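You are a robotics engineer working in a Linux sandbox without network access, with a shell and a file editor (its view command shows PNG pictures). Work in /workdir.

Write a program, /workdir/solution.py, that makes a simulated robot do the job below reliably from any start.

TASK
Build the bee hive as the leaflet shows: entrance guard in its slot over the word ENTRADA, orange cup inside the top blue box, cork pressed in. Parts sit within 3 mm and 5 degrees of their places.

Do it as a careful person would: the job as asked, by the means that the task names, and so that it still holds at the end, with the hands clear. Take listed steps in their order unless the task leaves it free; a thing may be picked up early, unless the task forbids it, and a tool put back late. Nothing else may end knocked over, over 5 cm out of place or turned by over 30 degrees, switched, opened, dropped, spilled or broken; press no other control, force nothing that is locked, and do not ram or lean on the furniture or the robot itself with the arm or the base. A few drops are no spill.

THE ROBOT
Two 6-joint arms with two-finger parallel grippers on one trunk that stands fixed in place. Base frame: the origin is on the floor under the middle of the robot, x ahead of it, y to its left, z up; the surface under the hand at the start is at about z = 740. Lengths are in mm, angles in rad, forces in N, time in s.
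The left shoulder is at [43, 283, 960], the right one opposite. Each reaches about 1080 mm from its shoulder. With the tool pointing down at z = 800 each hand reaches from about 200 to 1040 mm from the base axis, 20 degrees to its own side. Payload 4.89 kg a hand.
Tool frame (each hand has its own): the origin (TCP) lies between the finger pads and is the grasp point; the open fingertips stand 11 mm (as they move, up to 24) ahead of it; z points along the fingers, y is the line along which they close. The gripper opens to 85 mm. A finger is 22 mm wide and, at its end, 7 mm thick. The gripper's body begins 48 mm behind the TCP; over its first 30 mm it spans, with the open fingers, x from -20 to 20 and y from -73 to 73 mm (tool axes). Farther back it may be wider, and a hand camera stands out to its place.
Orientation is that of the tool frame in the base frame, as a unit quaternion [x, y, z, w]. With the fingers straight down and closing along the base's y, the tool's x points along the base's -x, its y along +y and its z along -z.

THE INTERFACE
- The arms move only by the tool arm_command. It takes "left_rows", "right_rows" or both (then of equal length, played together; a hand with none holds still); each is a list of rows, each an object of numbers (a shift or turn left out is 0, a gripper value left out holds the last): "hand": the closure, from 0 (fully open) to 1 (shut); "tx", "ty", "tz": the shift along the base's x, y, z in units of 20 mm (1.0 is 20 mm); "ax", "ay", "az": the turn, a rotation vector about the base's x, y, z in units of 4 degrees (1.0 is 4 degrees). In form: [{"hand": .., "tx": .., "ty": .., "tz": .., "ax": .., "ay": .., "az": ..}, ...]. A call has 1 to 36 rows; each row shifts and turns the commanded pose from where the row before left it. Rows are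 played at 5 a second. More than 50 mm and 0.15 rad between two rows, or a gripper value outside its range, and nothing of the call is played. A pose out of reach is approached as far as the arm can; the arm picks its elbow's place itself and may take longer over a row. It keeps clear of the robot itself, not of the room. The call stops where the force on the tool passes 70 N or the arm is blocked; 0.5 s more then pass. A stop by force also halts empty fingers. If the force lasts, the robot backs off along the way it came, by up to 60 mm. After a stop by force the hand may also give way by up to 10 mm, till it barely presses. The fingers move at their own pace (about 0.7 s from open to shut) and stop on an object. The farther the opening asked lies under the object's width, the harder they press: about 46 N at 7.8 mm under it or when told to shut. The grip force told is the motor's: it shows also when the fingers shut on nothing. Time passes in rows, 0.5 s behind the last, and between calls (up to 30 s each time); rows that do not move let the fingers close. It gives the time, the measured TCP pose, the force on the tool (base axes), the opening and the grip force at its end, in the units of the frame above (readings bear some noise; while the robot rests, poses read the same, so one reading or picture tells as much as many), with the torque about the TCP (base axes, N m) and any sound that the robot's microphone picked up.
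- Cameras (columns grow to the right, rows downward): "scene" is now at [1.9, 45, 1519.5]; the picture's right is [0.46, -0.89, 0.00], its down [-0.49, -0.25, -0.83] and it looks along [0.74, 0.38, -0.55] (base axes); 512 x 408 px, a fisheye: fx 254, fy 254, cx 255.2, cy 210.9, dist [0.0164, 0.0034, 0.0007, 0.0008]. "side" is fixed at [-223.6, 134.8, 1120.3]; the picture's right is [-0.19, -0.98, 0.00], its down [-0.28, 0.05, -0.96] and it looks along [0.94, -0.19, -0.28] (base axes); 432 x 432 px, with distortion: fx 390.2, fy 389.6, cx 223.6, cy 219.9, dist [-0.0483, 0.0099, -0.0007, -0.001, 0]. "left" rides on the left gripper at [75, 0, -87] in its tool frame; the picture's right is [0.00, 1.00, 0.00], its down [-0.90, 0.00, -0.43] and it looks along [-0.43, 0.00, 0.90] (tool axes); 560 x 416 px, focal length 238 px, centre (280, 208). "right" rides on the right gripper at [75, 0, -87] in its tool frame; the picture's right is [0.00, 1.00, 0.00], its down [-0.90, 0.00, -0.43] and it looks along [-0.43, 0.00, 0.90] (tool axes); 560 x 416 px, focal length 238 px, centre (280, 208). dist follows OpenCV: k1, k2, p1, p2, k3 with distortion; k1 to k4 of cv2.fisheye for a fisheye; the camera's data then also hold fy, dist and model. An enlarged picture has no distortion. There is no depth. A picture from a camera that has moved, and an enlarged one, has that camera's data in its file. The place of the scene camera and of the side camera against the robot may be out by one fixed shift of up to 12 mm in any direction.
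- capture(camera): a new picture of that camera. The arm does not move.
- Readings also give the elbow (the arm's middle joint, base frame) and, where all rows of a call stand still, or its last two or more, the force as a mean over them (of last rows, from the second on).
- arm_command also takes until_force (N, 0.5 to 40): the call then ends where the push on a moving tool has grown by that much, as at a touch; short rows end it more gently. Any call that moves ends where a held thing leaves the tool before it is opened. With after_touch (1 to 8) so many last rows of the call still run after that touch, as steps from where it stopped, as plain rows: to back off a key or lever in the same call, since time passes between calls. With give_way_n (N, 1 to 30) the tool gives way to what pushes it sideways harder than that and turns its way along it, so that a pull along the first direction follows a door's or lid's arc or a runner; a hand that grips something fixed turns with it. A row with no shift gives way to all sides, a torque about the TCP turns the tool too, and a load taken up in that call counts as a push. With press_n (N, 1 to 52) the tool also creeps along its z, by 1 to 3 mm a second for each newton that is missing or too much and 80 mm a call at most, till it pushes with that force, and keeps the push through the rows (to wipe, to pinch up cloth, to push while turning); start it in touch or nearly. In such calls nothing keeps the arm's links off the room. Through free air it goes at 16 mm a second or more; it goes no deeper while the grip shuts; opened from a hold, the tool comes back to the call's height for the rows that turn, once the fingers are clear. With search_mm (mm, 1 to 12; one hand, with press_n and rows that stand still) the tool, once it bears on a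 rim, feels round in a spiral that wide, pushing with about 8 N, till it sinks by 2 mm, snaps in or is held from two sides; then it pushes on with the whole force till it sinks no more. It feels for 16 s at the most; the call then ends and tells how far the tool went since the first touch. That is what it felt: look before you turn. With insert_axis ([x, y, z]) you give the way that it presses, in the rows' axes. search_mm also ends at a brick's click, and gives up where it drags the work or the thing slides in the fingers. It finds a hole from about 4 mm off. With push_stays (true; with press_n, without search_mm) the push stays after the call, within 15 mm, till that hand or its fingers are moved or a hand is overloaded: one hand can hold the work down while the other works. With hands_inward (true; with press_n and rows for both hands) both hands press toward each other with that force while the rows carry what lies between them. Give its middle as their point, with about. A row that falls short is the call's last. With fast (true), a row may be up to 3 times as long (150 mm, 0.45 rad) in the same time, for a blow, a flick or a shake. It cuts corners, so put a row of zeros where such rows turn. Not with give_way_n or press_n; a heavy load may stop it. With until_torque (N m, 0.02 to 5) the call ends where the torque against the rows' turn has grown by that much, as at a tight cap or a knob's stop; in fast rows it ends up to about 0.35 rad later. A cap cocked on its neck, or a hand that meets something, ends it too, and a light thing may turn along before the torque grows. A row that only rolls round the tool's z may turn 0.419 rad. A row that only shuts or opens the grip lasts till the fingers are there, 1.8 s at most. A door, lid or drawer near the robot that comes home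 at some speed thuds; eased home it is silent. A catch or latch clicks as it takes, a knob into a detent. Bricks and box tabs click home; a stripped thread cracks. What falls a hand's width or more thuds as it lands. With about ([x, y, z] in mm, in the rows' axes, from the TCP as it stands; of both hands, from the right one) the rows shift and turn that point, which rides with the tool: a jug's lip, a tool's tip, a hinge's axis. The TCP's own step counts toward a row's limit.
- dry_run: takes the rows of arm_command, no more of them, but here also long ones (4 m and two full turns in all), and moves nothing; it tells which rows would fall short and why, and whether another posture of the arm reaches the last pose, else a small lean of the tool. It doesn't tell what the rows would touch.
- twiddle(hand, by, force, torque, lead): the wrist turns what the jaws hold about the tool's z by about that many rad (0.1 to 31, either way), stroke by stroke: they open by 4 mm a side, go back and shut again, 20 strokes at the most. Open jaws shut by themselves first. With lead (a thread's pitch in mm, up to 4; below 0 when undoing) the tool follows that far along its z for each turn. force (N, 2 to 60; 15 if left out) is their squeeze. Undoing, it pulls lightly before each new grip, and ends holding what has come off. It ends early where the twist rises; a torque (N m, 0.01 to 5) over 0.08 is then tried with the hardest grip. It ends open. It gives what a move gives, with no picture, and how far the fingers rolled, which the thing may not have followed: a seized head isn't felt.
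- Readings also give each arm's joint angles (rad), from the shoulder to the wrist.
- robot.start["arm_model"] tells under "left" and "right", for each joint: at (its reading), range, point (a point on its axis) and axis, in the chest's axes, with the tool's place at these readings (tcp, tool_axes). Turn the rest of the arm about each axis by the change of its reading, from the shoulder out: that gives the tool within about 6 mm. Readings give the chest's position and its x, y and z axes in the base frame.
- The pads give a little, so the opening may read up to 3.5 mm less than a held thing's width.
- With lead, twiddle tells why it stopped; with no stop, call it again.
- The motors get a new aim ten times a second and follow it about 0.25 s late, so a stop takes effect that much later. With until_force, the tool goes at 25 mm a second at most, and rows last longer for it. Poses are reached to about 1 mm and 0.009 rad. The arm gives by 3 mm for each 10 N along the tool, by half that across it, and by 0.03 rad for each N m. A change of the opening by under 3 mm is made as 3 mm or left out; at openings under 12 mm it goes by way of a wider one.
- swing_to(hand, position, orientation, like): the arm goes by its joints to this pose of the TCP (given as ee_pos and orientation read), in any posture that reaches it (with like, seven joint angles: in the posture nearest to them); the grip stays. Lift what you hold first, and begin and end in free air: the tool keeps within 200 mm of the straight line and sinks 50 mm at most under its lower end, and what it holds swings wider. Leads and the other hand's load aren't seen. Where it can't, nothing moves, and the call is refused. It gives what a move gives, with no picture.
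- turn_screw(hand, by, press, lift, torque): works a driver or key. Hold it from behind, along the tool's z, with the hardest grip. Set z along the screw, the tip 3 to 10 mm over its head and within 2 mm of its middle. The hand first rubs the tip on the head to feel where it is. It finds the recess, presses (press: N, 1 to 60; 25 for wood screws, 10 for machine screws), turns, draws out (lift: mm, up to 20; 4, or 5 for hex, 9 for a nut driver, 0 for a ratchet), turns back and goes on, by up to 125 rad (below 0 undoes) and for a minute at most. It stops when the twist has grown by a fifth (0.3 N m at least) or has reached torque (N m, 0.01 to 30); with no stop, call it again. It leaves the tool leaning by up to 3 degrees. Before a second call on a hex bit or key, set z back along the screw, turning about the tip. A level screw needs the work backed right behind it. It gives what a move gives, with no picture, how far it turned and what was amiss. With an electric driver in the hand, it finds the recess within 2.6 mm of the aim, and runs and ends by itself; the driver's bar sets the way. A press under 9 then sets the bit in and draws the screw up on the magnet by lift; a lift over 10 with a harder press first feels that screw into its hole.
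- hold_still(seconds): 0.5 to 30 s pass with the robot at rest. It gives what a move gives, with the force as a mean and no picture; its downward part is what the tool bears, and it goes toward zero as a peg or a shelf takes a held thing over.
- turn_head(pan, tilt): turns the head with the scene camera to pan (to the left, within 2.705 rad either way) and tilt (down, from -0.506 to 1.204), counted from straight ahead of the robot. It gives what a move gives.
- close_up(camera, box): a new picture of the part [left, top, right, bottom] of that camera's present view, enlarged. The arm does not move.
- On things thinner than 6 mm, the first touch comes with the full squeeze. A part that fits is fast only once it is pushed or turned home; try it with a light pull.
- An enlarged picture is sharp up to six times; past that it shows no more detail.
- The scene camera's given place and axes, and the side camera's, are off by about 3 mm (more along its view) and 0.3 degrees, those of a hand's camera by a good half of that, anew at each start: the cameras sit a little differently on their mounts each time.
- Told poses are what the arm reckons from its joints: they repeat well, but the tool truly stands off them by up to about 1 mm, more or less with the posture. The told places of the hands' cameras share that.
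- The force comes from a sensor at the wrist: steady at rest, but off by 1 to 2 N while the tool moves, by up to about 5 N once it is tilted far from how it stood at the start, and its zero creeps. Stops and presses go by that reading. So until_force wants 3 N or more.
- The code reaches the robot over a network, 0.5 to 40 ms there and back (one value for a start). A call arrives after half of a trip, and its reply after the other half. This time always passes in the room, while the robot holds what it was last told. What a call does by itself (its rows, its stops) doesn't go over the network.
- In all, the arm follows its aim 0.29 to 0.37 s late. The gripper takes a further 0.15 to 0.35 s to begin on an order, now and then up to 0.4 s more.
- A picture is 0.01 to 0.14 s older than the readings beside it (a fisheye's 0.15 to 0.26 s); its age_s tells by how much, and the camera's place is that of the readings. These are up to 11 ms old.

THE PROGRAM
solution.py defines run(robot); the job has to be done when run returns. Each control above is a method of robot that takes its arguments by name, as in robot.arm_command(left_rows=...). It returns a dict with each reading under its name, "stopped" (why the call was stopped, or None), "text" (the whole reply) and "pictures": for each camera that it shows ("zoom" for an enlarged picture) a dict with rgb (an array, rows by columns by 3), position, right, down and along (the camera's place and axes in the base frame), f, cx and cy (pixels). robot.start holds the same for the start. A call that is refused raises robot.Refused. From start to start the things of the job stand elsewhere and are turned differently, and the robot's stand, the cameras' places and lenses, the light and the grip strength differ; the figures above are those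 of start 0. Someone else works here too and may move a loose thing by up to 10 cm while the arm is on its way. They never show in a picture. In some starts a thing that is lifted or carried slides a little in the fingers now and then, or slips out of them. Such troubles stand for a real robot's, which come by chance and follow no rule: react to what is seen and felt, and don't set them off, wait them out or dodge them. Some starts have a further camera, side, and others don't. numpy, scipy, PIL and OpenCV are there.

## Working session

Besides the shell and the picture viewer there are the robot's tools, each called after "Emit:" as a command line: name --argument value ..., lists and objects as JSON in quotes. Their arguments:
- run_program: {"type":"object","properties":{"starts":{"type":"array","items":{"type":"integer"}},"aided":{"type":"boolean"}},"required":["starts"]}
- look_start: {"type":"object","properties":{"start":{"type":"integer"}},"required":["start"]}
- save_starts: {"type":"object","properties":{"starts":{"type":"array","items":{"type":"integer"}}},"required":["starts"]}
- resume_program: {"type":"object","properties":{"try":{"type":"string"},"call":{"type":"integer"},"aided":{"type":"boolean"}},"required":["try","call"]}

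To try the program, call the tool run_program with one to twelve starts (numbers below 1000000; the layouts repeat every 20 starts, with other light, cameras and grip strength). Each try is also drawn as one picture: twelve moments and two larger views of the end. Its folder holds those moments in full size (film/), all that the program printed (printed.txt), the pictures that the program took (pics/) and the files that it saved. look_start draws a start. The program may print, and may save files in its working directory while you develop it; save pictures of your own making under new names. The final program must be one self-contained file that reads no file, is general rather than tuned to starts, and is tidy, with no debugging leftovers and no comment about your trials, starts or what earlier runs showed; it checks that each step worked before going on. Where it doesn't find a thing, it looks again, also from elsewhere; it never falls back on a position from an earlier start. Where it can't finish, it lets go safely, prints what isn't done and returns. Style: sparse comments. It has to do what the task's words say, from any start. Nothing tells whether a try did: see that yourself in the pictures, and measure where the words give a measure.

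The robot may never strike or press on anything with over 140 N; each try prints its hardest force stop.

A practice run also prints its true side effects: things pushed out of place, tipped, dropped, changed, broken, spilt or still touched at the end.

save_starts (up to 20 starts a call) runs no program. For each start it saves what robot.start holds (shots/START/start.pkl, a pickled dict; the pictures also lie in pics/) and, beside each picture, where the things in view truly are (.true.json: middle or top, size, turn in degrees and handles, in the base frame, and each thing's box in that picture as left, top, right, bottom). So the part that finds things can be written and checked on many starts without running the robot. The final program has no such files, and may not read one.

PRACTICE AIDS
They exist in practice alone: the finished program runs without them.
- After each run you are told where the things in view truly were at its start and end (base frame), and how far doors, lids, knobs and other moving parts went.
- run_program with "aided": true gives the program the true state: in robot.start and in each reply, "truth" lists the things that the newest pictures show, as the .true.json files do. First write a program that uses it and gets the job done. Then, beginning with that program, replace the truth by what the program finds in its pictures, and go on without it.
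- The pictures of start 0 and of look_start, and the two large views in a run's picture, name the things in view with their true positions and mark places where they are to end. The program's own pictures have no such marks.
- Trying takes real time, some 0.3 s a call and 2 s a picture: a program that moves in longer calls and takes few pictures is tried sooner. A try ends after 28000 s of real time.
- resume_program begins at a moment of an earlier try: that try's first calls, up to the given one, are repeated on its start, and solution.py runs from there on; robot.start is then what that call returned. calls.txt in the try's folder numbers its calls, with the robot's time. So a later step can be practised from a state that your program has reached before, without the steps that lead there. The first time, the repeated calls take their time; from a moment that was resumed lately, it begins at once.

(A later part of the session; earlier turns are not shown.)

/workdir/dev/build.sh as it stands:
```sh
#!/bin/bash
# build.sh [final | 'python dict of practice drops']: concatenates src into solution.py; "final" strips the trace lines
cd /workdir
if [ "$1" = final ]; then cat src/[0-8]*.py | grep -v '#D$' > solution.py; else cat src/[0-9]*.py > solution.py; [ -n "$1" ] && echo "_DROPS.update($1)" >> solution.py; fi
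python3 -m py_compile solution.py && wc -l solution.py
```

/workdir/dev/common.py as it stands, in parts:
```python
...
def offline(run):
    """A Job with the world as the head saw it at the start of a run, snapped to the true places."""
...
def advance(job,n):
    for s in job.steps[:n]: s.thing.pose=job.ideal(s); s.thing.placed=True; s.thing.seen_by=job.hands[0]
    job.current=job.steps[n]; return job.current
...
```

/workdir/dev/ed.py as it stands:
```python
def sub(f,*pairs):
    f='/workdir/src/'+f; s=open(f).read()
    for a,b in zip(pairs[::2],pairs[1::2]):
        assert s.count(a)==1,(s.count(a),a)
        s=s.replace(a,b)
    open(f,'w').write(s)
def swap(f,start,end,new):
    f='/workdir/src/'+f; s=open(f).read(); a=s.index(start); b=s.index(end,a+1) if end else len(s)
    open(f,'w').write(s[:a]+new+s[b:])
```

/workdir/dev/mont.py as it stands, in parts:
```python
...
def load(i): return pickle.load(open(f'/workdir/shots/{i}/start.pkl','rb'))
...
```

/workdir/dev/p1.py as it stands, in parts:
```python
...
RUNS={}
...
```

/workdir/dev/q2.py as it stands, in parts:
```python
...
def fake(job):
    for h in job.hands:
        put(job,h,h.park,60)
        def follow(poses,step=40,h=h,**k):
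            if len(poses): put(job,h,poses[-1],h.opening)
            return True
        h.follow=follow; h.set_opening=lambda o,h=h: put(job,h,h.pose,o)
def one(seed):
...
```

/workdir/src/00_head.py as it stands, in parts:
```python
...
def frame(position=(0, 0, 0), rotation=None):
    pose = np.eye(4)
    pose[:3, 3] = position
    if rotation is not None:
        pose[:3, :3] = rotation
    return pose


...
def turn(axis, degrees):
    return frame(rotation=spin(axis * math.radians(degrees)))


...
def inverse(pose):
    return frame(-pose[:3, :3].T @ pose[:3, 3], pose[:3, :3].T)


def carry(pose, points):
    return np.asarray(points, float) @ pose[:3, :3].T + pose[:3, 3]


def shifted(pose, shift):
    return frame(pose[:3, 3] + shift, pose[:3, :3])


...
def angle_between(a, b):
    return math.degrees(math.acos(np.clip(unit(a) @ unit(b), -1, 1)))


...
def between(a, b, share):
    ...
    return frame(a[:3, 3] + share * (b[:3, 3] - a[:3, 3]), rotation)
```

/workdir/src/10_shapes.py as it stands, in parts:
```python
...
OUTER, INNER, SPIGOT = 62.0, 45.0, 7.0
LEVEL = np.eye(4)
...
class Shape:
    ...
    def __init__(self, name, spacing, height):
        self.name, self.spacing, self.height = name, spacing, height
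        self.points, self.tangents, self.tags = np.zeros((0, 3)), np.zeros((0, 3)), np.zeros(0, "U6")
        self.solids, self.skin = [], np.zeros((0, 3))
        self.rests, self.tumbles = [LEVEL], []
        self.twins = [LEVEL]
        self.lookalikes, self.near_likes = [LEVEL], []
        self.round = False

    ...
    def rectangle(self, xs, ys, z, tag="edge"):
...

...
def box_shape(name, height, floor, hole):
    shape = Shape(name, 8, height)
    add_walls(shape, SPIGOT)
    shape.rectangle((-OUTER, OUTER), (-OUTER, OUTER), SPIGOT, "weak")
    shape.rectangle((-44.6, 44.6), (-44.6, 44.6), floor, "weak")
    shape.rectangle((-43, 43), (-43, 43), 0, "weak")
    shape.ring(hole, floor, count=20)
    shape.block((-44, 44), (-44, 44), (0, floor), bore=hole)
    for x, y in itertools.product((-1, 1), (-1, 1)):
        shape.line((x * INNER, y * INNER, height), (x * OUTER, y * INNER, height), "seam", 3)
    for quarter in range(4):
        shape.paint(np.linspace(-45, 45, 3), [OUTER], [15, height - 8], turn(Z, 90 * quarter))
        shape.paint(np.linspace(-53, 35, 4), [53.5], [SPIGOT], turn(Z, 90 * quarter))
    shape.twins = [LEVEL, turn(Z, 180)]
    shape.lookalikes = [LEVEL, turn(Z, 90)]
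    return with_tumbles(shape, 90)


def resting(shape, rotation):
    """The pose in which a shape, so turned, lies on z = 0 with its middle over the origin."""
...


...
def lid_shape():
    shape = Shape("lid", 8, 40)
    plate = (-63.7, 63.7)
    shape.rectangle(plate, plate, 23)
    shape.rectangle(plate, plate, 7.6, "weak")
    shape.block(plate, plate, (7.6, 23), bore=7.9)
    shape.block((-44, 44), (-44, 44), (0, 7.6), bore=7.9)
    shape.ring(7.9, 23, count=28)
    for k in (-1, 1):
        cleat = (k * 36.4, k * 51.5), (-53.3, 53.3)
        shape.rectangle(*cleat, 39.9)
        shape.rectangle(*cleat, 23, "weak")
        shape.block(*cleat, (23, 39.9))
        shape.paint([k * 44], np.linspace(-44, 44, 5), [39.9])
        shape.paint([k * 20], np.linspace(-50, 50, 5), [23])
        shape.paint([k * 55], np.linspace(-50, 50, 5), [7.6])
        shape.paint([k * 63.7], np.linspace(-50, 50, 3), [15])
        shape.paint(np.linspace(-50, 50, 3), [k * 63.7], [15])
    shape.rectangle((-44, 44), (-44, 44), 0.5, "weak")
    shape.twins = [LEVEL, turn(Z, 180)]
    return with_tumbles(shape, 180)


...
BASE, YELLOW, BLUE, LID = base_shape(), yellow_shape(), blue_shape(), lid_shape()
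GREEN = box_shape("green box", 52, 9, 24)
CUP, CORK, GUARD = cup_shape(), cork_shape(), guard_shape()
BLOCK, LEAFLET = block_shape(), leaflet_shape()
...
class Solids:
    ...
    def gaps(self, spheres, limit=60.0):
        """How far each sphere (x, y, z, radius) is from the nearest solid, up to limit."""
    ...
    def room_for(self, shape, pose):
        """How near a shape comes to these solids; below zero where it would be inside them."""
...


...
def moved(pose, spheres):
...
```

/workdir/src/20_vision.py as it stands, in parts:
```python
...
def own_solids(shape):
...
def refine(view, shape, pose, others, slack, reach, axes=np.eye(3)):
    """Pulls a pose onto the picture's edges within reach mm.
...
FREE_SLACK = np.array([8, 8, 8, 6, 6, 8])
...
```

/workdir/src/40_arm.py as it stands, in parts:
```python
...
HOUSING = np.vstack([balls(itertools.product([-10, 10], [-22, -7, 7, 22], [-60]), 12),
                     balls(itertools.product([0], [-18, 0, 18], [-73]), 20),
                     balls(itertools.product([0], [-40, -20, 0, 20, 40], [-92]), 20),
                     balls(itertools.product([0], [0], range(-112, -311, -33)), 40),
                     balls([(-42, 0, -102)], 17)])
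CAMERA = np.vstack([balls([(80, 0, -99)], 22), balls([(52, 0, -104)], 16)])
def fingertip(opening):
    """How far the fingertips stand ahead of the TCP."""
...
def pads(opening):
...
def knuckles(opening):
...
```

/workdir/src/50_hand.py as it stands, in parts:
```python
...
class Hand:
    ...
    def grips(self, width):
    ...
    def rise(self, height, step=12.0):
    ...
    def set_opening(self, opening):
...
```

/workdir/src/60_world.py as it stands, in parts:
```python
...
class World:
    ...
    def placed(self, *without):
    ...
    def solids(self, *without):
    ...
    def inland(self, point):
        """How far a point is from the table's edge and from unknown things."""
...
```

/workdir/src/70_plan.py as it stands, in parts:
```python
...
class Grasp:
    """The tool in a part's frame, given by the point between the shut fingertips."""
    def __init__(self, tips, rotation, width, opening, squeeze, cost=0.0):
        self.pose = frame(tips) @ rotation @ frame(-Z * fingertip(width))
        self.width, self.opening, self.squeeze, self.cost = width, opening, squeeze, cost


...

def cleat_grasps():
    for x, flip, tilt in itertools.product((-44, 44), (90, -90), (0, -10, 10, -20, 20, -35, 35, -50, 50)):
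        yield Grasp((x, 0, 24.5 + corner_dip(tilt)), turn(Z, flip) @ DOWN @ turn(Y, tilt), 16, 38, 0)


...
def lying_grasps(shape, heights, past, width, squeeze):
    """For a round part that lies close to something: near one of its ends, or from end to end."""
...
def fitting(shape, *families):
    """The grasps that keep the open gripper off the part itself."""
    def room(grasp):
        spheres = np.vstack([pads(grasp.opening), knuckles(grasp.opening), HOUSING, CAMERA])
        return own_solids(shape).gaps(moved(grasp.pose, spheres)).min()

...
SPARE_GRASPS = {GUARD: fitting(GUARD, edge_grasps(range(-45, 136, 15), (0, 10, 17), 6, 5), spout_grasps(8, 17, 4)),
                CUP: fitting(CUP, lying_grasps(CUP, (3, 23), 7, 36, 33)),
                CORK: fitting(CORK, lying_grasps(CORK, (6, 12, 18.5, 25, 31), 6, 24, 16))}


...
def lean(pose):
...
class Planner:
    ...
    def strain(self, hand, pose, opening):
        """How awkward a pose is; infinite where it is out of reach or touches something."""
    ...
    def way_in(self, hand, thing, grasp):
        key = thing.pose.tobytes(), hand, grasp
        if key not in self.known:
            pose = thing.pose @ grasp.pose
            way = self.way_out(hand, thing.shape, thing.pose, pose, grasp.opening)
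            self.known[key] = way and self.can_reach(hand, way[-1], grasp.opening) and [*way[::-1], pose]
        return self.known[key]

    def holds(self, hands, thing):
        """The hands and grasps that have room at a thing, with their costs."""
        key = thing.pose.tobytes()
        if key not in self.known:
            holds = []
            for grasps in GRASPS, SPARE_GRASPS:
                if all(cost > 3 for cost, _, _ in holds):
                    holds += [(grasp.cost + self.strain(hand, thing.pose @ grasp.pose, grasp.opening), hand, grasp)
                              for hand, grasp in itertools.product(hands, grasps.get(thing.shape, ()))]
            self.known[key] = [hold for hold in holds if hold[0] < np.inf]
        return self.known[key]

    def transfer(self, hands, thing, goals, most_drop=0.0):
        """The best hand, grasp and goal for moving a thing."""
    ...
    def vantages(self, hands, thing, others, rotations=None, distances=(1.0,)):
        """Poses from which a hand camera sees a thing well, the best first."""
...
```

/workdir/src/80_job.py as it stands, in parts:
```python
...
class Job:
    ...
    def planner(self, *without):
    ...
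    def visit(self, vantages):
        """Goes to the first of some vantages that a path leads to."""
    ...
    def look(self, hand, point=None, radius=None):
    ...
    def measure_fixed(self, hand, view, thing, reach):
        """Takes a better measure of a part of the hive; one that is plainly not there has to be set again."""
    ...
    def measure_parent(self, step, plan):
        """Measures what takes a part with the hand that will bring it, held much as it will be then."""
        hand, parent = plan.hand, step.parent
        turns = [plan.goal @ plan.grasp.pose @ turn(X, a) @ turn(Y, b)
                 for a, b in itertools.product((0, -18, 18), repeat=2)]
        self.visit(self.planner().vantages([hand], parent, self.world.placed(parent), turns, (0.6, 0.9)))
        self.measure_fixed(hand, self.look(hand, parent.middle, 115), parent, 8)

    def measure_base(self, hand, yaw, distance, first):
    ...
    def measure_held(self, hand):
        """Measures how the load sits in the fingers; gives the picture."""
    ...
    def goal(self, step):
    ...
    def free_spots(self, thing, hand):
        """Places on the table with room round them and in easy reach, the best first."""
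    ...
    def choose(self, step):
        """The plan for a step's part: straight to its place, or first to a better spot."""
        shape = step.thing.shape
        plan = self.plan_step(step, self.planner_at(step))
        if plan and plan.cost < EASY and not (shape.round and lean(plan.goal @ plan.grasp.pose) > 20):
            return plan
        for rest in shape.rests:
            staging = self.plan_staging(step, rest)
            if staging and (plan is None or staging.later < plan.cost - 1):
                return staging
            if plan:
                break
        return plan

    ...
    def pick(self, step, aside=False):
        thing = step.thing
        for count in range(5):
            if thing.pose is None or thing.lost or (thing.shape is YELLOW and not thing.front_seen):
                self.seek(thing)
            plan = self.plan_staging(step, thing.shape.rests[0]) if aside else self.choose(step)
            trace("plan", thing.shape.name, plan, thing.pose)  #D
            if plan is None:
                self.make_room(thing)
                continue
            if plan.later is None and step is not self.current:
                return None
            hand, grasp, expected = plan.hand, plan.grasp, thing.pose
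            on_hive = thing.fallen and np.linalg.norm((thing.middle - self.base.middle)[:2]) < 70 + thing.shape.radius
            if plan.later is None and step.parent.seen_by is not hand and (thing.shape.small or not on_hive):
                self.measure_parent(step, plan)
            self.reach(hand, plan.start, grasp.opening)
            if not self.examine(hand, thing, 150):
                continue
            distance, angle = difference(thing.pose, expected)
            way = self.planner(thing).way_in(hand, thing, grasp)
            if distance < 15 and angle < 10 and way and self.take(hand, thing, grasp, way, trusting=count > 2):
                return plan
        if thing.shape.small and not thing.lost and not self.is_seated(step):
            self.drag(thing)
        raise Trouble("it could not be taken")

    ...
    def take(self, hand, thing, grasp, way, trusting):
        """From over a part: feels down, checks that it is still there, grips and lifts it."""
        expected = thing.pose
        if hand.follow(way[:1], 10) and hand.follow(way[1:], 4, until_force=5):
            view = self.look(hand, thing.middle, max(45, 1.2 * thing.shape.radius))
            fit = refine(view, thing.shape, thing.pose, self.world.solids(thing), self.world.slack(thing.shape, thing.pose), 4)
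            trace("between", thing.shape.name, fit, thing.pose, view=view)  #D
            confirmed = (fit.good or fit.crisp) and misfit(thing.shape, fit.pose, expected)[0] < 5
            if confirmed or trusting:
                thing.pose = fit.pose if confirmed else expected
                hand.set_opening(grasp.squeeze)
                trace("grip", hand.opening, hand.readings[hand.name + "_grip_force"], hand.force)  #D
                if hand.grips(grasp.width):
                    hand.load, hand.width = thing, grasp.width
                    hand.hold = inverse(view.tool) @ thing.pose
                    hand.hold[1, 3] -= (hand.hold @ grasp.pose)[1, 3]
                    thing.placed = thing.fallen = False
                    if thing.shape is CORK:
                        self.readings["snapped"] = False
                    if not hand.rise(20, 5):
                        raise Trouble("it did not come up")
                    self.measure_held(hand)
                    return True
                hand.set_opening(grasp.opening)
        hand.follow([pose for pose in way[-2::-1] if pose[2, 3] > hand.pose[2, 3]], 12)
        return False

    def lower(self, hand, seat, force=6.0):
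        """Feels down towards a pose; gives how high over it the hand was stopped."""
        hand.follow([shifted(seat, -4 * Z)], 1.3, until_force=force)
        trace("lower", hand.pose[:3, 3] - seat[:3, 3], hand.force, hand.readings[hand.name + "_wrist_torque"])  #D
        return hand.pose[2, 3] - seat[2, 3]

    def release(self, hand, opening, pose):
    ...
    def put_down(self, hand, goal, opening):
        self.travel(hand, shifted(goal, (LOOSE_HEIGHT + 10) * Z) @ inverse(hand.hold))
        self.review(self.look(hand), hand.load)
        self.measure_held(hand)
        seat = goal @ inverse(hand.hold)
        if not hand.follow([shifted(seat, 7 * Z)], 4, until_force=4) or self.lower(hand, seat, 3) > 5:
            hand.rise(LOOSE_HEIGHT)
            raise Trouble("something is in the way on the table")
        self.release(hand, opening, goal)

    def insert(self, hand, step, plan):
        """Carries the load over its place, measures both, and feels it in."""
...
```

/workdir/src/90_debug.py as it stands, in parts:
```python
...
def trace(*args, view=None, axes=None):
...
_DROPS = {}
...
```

```bash
cd /workdir; cp -r src backup/src_029; cat dev/q2.py | head -40; python - <<'E'
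exec(open('/workdir/dev/ed.py').read())
sub('10_shapes.py',
"        self.rests, self.tumbles = [LEVEL], []\n","        self.rests, self.sides, self.tumbles = [LEVEL], [], []\n",
"""    shape.twins = [LEVEL, turn(Z, 180)]
    shape.lookalikes = [LEVEL, turn(Z, 90)]
""","""    shape.twins = [LEVEL, turn(Z, 180)]
    shape.lookalikes = [LEVEL, turn(Z, 90)]
    shape.sides = [resting(shape, turn(X, -tilt) @ turn(Z, yaw)) for tilt in (90, 100) for yaw in (0, 90, -90)]
""",
"""    shape.rectangle((-44, 44), (-44, 44), 0.5, "weak")
    shape.twins = [LEVEL, turn(Z, 180)]
""","""    shape.rectangle((-44, 44), (-44, 44), 0.5, "weak")
    shape.twins = [LEVEL, turn(Z, 180)]
    shape.sides = [resting(shape, turn(X, 90))]
""")
sub('70_plan.py',
"""        self.pose = frame(tips) @ rotation @ frame(-Z * fingertip(width))
""","""        self.pose = self.entry = frame(tips) @ rotation @ frame(-Z * fingertip(width))
""",
"""def cleat_grasps():""",'''def floor_grasps(shape):
    """For a box that lies upside down: one finger in the hole of its floor, the other outside."""
    floor = next(solid for solid in shape.solids if solid.bore)
    for quarter, flip, tilt in itertools.product(range(4), (0, 180), (-40, -30, -20, 20, 30, 40)):
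        slope, side = math.radians(tilt), turn(Z, 90 * quarter)
        across = 11 / math.cos(slope) + floor.half[2] * abs(math.tan(slope))
        inside = math.sqrt(max(floor.bore ** 2 - across ** 2, 0))
        rotation = side @ turn(Y, tilt) @ turn(Z, flip)
        tips = carry(side, (0, (OUTER + inside) / 2, floor.half[2])) + 15 * rotation[:3, 2]
        yield Grasp(tips, rotation, OUTER - inside, OUTER - inside + 12, 0, 1)


def rim_grasps():
    """For a lid that lies upside down: one finger goes aslant under its rim and prises it up."""
    for end, flip in itertools.product((0, 180), (0, 180)):
        grasp = Grasp(carry(turn(Z, end), (0, 49, 15.3)), turn(Z, end) @ turn(X, 90) @ turn(Z, flip), 15.4, 42, 0, 1)
        grasp.entry = turn(Z, end) @ frame((0, 43, 11.5)) @ turn(X, 58) @ turn(Z, flip) @ frame(-Z * fingertip(42))
        yield grasp


def cleat_grasps():''',
"own_solids(shape).gaps(moved(grasp.pose, spheres))","own_solids(shape).gaps(moved(grasp.entry, spheres))",
"""                CORK: fitting(CORK, lying_grasps(CORK, (6, 12, 18.5, 25, 31), 6, 24, 16))}
""","""                CORK: fitting(CORK, lying_grasps(CORK, (6, 12, 18.5, 25, 31), 6, 24, 16)), LID: fitting(LID, rim_grasps())}
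SPARE_GRASPS.update({shape: fitting(shape, floor_grasps(shape)) for shape in (YELLOW, GREEN, BLUE)})
""",
"            pose = thing.pose @ grasp.pose\n            way =","            pose = thing.pose @ grasp.entry\n            way =",
"self.strain(hand, thing.pose @ grasp.pose, grasp.opening), hand, grasp)","self.strain(hand, thing.pose @ grasp.entry, grasp.opening), hand, grasp)")
sub('80_job.py',
"        for rest in shape.rests:\n            staging","        for rest in shape.rests + shape.sides:\n            staging",
"""        self.visit(self.planner().vantages([hand], parent, self.world.placed(parent), turns, (0.6, 0.9)))
        self.measure_fixed(hand, self.look(hand, parent.middle, 115), parent, 8)
""","""        vantages = self.planner(hand.load).vantages([hand], parent, self.world.placed(parent, hand.load), turns, (0.6, 0.9))
        if vantages:
            self.visit(vantages)
            self.measure_fixed(hand, self.look(hand, parent.middle, 115), parent, 8)
""",
"""        thing = step.thing
        for count in range(5):
""","""        thing, measured_by = step.thing, None
        for count in range(5):
""",
"""            if plan.later is None and step.parent.seen_by is not hand and (thing.shape.small or not on_hive):
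                self.measure_parent(step, plan)
""","""            if plan.later is None and measured_by is not hand and (thing.shape.small or not on_hive):
                self.measure_parent(step, plan)
                measured_by = hand
""",
"""trusting=count > 2):
                return plan
""","""trusting=count > 2):
                if plan.later is None and measured_by is not hand:
                    self.measure_parent(step, plan)
                return plan
""")
E
cat > dev/q5.py <<'E'
# can an upside-down box or lid be righted?
exec(open('/workdir/dev/q2.py').read().split("def one(")[0])
for s in (YELLOW,GREEN,BLUE,LID): print(s.name,len(SPARE_GRASPS[s]),sorted({(round(g.width,1),round(lean(turn(X,180)@g.entry))) for g in SPARE_GRASPS[s]}))
for g in rim_grasps():
    P=resting(LID,turn(X,180)); T=P@g.entry
    sp=np.vstack([pads(42),knuckles(42),HOUSING,CAMERA]); m=moved(T,sp)
    print(round(lean(T)),[ (round((moved(T,q)[:,2]-q[:,3]).min(),1), round(own_solids(LID).gaps(moved(g.entry,q)).min(),1)) for q in (pads(42),knuckles(42),HOUSING,CAMERA)])
E
python dev/q5.py
```

```text
# small parts fallen round the hive: is there a plan, and can every leg of it be routed?
exec(open('/workdir/dev/p1.py').read().split("if __name__")[0])
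from multiprocessing import Pool
def put(job,hand,pose,opening):
    job.readings[hand.name+'_ee_pos']=pose[:3,3].tolist(); job.readings[hand.name+'_orientation']=Rotation.from_matrix(pose[:3,:3]).as_quat().tolist()
    job.readings[hand.name+'_finger_gap']=opening
def fake(job):
    for h in job.hands:
        put(job,h,h.park,60)
        def follow(poses,step=40,h=h,**k):
            if len(poses): put(job,h,poses[-1],h.opening)
            return True
        h.follow=follow; h.set_opening=lambda o,h=h: put(job,h,h.pose,o)
def one(seed):
    rng=np.random.default_rng(seed); L=sorted(RUNS)[seed%len(RUNS)]
    job=offline(RUNS[L]); fake(job); n=[5,7,5,7,1][rng.integers(5)]; step=advance(job,n); thing=step.thing; shape=thing.shape
    others=job.world.solids(thing)
    for _ in range(1000):
        a=rng.uniform(0,2*np.pi); r=rng.uniform(75,190); rest=shape.rests[rng.integers(len(shape.rests))]
        pose=frame(job.base.pose[:3,3]+[r*np.cos(a),r*np.sin(a),0])@turn(Z,rng.uniform(0,360))@rest
        if others.room_for(shape,shifted(pose,2*Z))>0.5 and job.world.inland(pose[:3,3])>30: break
    thing.pose=pose; thing.lost=False; thing.fallen=True
    tag=f"{seed} L{L} {shape.name} {np.round(pose[:3,3]-job.base.pose[:3,3]).tolist()} t{angle_between(pose[:3,2],Z):.0f}"
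    t0=time.time(); story=[]
    try:
        for _ in range(6):
            what='choose'; plan=job.choose(step)
            if plan is None:
                found=job.planner(thing).drag(job.hands,thing)
                if not found: return tag,'NO PLAN',story,time.time()-t0
                hand,p,shift=found; what='to drag'; story.append('drag')
                over=job.planner(thing).over(shape,thing.pose,p,0)
                if hasattr(job,'reach'): job.reach(hand,over,0)
                else: job.travel(hand,over); hand.set_opening(0)
                put(job,hand,shifted(over,shift),0); thing.pose=shifted(thing.pose,shift); what='look after drag'; job.reach(hand,hand.park,60)
                job.visit(job.planner(thing).vantages(job.hands,thing,job.world.placed(thing),distances=(210/(60+0.8*shape.radius),)))
                continue
            hand,g=plan.hand,plan.grasp; what='to start'
            if hasattr(job,'reach'): job.reach(hand,plan.start,g.opening)
            else: job.travel(hand,plan.start); hand.set_opening(g.opening)
yellow box 36 [(32.9, 20), (33.9, 30), (35.6, 40)]
green box 48 [(42.1, 20), (43.5, 30), (46.3, 40)]
blue box 32 [(49.0, 20), (52.0, 30)]
lid 0 []
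58 [(np.float64(4.0), np.float64(0.3)), (np.float64(6.4), np.float64(21.4)), (np.float64(35.2), np.float64(50.9)), (np.float64(70.8), np.float64(60.0))]
58 [(np.float64(4.0), np.float64(0.3)), (np.float64(6.4), np.float64(21.4)), (np.float64(35.2), np.float64(50.9)), (np.float64(70.8), np.float64(60.0))]
58 [(np.float64(4.0), np.float64(0.3)), (np.float64(6.4), np.float64(21.4)), (np.float64(35.2), np.float64(50.9)), (np.float64(70.8), np.float64(60.0))]
58 [(np.float64(4.0), np.float64(0.3)), (np.float64(6.4), np.float64(21.4)), (np.float64(35.2), np.float64(50.9)), (np.float64(70.8), np.float64(60.0))]
```

```bash
cd /workdir; python - <<'E'
exec(open('/workdir/dev/ed.py').read())
sub('70_plan.py',"frame((0, 43, 11.5))","frame((0, 44.5, 13.2))")
sub('80_job.py',
"""                if hand.grips(grasp.width):
                    hand.load, hand.width = thing, grasp.width
""","""                if grasp.entry is not grasp.pose:
                    self.prise(hand, thing, grasp)
                    return True
                if hand.grips(grasp.width):
                    hand.load, hand.width = thing, grasp.width
""",
"    def lower(self, hand, seat",'''    def prise(self, hand, thing, grasp):
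        """Lifts a part that is pinched aslant, and finds at what angle it has settled in the fingers."""
        hand.rise(75, 4)
        hand.set_opening(grasp.squeeze)
        view, others = self.look(hand), self.world.solids(thing)
        starts = [view.tool @ inverse(between(grasp.entry, grasp.pose, share)) for share in np.linspace(0, 1, 9)]
        fit = max((refine(view, thing.shape, start, others, FREE_SLACK, 10) for start in starts), key=lambda f: f.evidence)
        trace("prise", thing.shape.name, fit, starts[0], hand.opening, view=view, axes=view.tool[:3, :3])  #D
        hand.load, hand.width, hand.hold = thing, max(hand.opening + 1, grasp.width), inverse(view.tool) @ fit.pose
        self.measure_held(hand)

    def lower(self, hand, seat''',
"""        self.release(hand, opening, goal)

""","""        hand.load.fallen = not hand.load.shape.small and goal[2, 2] < 0.9
        self.release(hand, opening, goal)

""")
open('/workdir/src/90_debug.py','a').write('''

_choose = Job.choose


def _test_choose(self, step):
    thing, shape = step.thing, step.thing.shape
    if shape.name not in _DROPS.get("flip", []):
        return _choose(self, step)
    if thing.pose[2, 2] < -0.8:
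        _DROPS["flip"].remove(shape.name)
        trace("FLIPPED", shape.name)
        step.tries, step.free = 1, 8
        return _choose(self, step)
    step.tries = 1
    over = resting(shape, turn(X, 180))
    rests = [resting(shape, turn(X, 108))] if shape is LID else [over] if thing.pose[2, 2] < 0.5 else shape.sides[:3]
    now, start = self.planner(thing), thing.pose
    rng = np.random.default_rng(int(self.robot.start["pictures"]["left"]["rgb"].sum()))
    spots = self.free_spots(thing, min(now.holds(self.hands, thing), key=lambda h: h[0])[1])
    for spot in spots:
        for yaw in rng.permutation(24) * 15:
            for rest in rests:
                staged = frame(spot) @ turn(Z, yaw) @ rest
                plan = now.transfer(self.hands, thing, [staged @ t for t in shape.twins])
                if plan and plan.cost < 9:
                    ok = True
                    if shape is not LID and rest is not over:
                        thing.pose = staged
                        ok = now.transfer(self.hands, thing, [frame(spot) @ turn(Z, y) @ over for y in range(0, 360, 15)])
                        ok, thing.pose = ok and ok.cost < 9, start
                    if ok:
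                        plan.later = 0
                        return plan
    trace("CANNOT FLIP", shape.name)
    _DROPS["flip"].remove(shape.name)
    return _choose(self, step)


Job.choose = _test_choose
''')
E
cat > dev/q5.py <<'E'
# can an upside-down box or lid be righted?
exec(open('/workdir/dev/q2.py').read().split("def one(")[0])
def one(seed):
    rng=np.random.default_rng(seed); L=sorted(RUNS)[seed%len(RUNS)]
    job=offline(RUNS[L]); fake(job); n=[0,2,3,4,6,6][seed%6]; step=advance(job,n); thing=step.thing; shape=thing.shape
    others=job.world.solids(thing)
    for _ in range(1000):
        a=rng.uniform(0,2*np.pi); r=rng.uniform(130,300)
        pose=frame(job.base.pose[:3,3]+[r*np.cos(a),r*np.sin(a),0])@turn(Z,rng.uniform(0,360))@resting(shape,turn(X,180))
        if others.room_for(shape,shifted(pose,2*Z))>1 and job.world.inland(pose[:3,3])>30 and np.linalg.norm(pose[:2,3]-job.world.one(LEAFLET).pose[:2,3])>150: break
    thing.pose=pose; thing.lost=False; thing.fallen=True
    tag=f"{seed} L{L} {shape.name} {np.round(pose[:3,3]-job.base.pose[:3,3]).tolist()}"
    t0=time.time(); story=[]
    for _ in range(5):
        t1=time.time(); plan=job.choose(step)
        if plan is None: return tag,'NO PLAN',story,round(time.time()-t0)
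        story.append(f"{plan.hand.name[0]} c{plan.cost:.1f} l{lean(thing.pose@plan.grasp.entry):.0f}>{lean(plan.goal@plan.grasp.pose):.0f} t{angle_between(plan.goal[:3,2],Z):.0f} {time.time()-t1:.0f}s")
        if plan.later is None: return tag,'ok',story
        thing.pose=plan.goal
    return tag,'LOOP',story
print({s.name:len(g) for s,g in SPARE_GRASPS.items()})
with Pool(2) as p:
    for r in p.imap(one,range(int(sys.argv[1]),int(sys.argv[2]))): print(*r,flush=True)
E
nproc; time python dev/q5.py 0 24
```

```text
2
{'guard': 364, 'cup': 144, 'cork': 384, 'lid': 4, 'yellow box': 36, 'green box': 48, 'blue box': 32}
0 L0 yellow box [-228.0, -153.0, 52.0] ok ['l c5.1 l40>50 t90 3s', 'l c3.6 l54>36 t0 2s', 'l c0.2 l0>0 t0 0s']
1 L1 green box [-291.0, -22.0, 52.0] ok ['r c4.4 l40>50 t90 11s', 'r c3.5 l54>36 t0 3s', 'r c0.2 l0>0 t0 0s']
2 L2 blue box [-281.0, -20.0, 42.0] ok ['l c5.2 l30>60 t90 9s', 'l c3.5 l54>36 t0 4s', 'l c0.1 l0>0 t0 0s']
3 L3 blue box [-60.0, -170.0, 42.0] ok ['r c5.1 l30>60 t90 9s', 'r c3.5 l54>36 t0 4s', 'l c0.3 l0>0 t0 0s']
4 L4 lid [51.0, -151.0, 40.0] ok ['r c6.3 l58>0 t90 13s', 'r c3.4 l40>50 t0 0s']
5 L5 lid [91.0, -252.0, 40.0] ok ['r c12.2 l58>0 t90 22s', 'r c3.5 l40>50 t0 0s']
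6 L6 yellow box [-85.0, -165.0, 52.0] ok ['r c4.4 l40>50 t90 7s', 'r c3.5 l54>36 t0 0s']
7 L7 green box [-282.0, -99.0, 52.0] ok ['r c4.7 l40>50 t90 9s', 'r c3.7 l54>36 t0 4s', 'r c0.2 l0>0 t0 0s']
8 L8 blue box [65.0, 149.0, 42.0] ok ['l c5.1 l30>60 t90 5s', 'l c3.6 l54>36 t0 4s', 'l c0.3 l12>12 t0 0s']
9 L9 blue box [40.0, -179.0, 42.0] ok ['r c5.1 l30>60 t90 5s', 'r c3.5 l54>36 t0 3s', 'r c0.1 l0>0 t0 0s']
10 L10 lid [128.0, 175.0, 40.0] NO PLAN [] 0
11 L11 lid [148.0, 155.0, 40.0] NO PLAN [] 0
12 L12 yellow box [81.0, 171.0, 52.0] ok ['r c5.3 l40>50 t90 6s', 'r c3.5 l54>36 t0 3s', 'r c0.1 l0>0 t0 0s']
13 L13 green box [84.0, -198.0, 52.0] ok ['r c4.6 l40>50 t90 6s', 'r c3.6 l54>36 t0 3s', 'r c0.1 l0>0 t0 0s']
14 L14 blue box [93.0, -167.0, 42.0] ok ['r c5.0 l30>60 t90 7s', 'r c3.5 l54>36 t0 3s', 'r c0.0 l0>0 t0 0s']
15 L15 blue box [-95.0, -251.0, 42.0] ok ['r c5.0 l30>60 t90 12s', 'r c3.5 l54>36 t0 4s', 'r c0.1 l0>0 t0 0s']
16 L16 lid [-186.0, -83.0, 40.0] ok ['r c6.2 l58>0 t90 14s', 'r c3.5 l40>50 t0 0s']
17 L17 lid [89.0, -130.0, 40.0] NO PLAN [] 0
18 L18 yellow box [132.0, 127.0, 52.0] ok ['l c4.6 l40>50 t90 3s', 'l c3.6 l54>36 t0 2s', 'l c0.2 l0>0 t0 0s']
19 L19 green box [43.0, -217.0, 52.0] ok ['r c5.7 l30>60 t90 2s', 'r c3.7 l54>36 t0 3s', 'r c0.0 l0>0 t0 0s']
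20 L0 blue box [-39.0, 205.0, 42.0] ok ['l c5.1 l30>60 t90 7s', 'l c3.7 l54>36 t0 5s', 'l c0.2 l0>0 t0 0s']
21 L1 blue box [-73.0, -146.0, 42.0] ok ['r c5.0 l30>60 t90 12s', 'r c3.5 l54>36 t0 3s', 'r c0.0 l0>0 t0 0s']
22 L2 lid [-119.0, -171.0, 40.0] ok ['r c6.2 l58>0 t90 15s', 'r c3.5 l40>50 t0 0s']
23 L3 lid [-82.0, -224.0, 40.0] ok ['r c6.3 l58>0 t90 14s', 'r c3.4 l40>50 t0 3s', 'l c0.4 l0>0 t0 0s']
real	2m8.589s
user	4m3.084s
sys	0m1.290s
```

```bash
cd /workdir; dev/build.sh '{"flip":["yellow box","blue box","lid"]}'
```

```text
2465 solution.py
```

Emit:
run_program --starts '[1003,1004]' --aided true

```text
start 1003: the program ran to its end; ended at 1077 s after 365 calls; force stops 0; side effects: none; picture: runs/031_start1003/film.png
truly, at the start (base frame, mm): entrance guard middle [679.0, 442.0, 753.0], turned 19.0 degrees; brood box middle [898.0, 226.0, 766.0], turned -14.0 degrees; upper brood box middle [934.0, -90.0, 766.0], turned 13.0 degrees; honey super middle [737.0, 253.0, 761.0], turned -173.0 degrees; honey super middle [749.0, -188.0, 761.0], turned 1.0 degrees; feeder cup middle [677.0, 386.0, 753.0], turned 27.0 degrees; hive lid middle [895.0, -364.0, 760.0], turned 165.0 degrees; vent cork middle [658.0, 91.0, 754.0], turned -8.0 degrees
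truly, at the end (base frame, mm): entrance guard middle [762.0, 60.0, 799.0], turned -90.0 degrees; brood box middle [831.0, 59.0, 791.0], turned -90.0 degrees; upper brood box middle [835.0, 60.0, 836.0], turned 90.0 degrees; honey super middle [737.0, 253.0, 761.0], turned -173.0 degrees; honey super middle [720.0, -414.0, 761.0], turned -150.0 degrees; feeder cup middle [677.0, 386.0, 753.0], turned 27.0 degrees; hive lid middle [895.0, -364.0, 760.0], turned 165.0 degrees; vent cork middle [658.0, 91.0, 754.0], turned -8.0 degrees
yellow box: in its place
guard: in its place
green box: in its place
solution.py:550: RuntimeWarning: Mean of empty slice.
  return points, pixels, normals, tags[keep], float(keep.mean())
  ret = ret.dtype.type(ret / rcount)
blue box: it could not be taken
blue box: it could not be taken
blue box: it could not be taken
blue box: it could not be taken
blue box: it could not be taken
blue box: it could not be taken
blue box: it could not be taken
blue box: it could not be taken
Stopped: the blue box could not be put in its place
Not done: blue box, blue box, cup, lid, cork

start 1004: the program ran to its end; ended at 1390 s after 487 calls; force stops 0; side effects: none; picture: runs/031_start1004/film.png
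truly, at the start (base frame, mm): entrance guard middle [781.0, 224.0, 753.0], turned 58.0 degrees; brood box middle [912.0, 34.0, 766.0], turned -91.0 degrees; upper brood box middle [907.0, -284.0, 766.0], turned 167.0 degrees; honey super middle [717.0, -1.0, 761.0], turned 10.0 degrees; honey super middle [734.0, -284.0, 761.0], turned -109.0 degrees; feeder cup middle [705.0, 152.0, 753.0], turned 66.0 degrees; hive lid middle [946.0, -482.0, 760.0], turned -26.0 degrees; vent cork middle [661.0, -167.0, 754.0], turned -6.0 degrees; feeder bottle middle [880.0, -745.0, 822.0], turned 180.0 degrees
truly, at the end (base frame, mm): entrance guard middle [762.0, -140.0, 799.0], turned -90.0 degrees; brood box middle [831.0, -140.0, 791.0], turned -90.0 degrees; upper brood box middle [834.0, -140.0, 836.0], turned 90.0 degrees; honey super middle [717.0, -1.0, 761.0], turned 10.0 degrees; honey super middle [788.0, -328.0, 761.0], turned -45.0 degrees; feeder cup middle [705.0, 152.0, 753.0], turned 66.0 degrees; hive lid middle [946.0, -482.0, 760.0], turned -26.0 degrees; vent cork middle [661.0, -167.0, 754.0], turned -6.0 degrees
yellow box: it has left the fingers
yellow box: in its place
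guard: in its place
green box: in its place
blue box: it could not be taken
blue box: it could not be taken
blue box: it could not be taken
solution.py:550: RuntimeWarning: Mean of empty slice.
  return points, pixels, normals, tags[keep], float(keep.mean())
  ret = ret.dtype.type(ret / rcount)
blue box: it could not be taken
blue box: it could not be taken
blue box: it could not be taken
blue box: it could not be taken
blue box: it could not be taken
Stopped: the blue box could not be put in its place
Not done: blue box, blue box, cup, lid, cork
```

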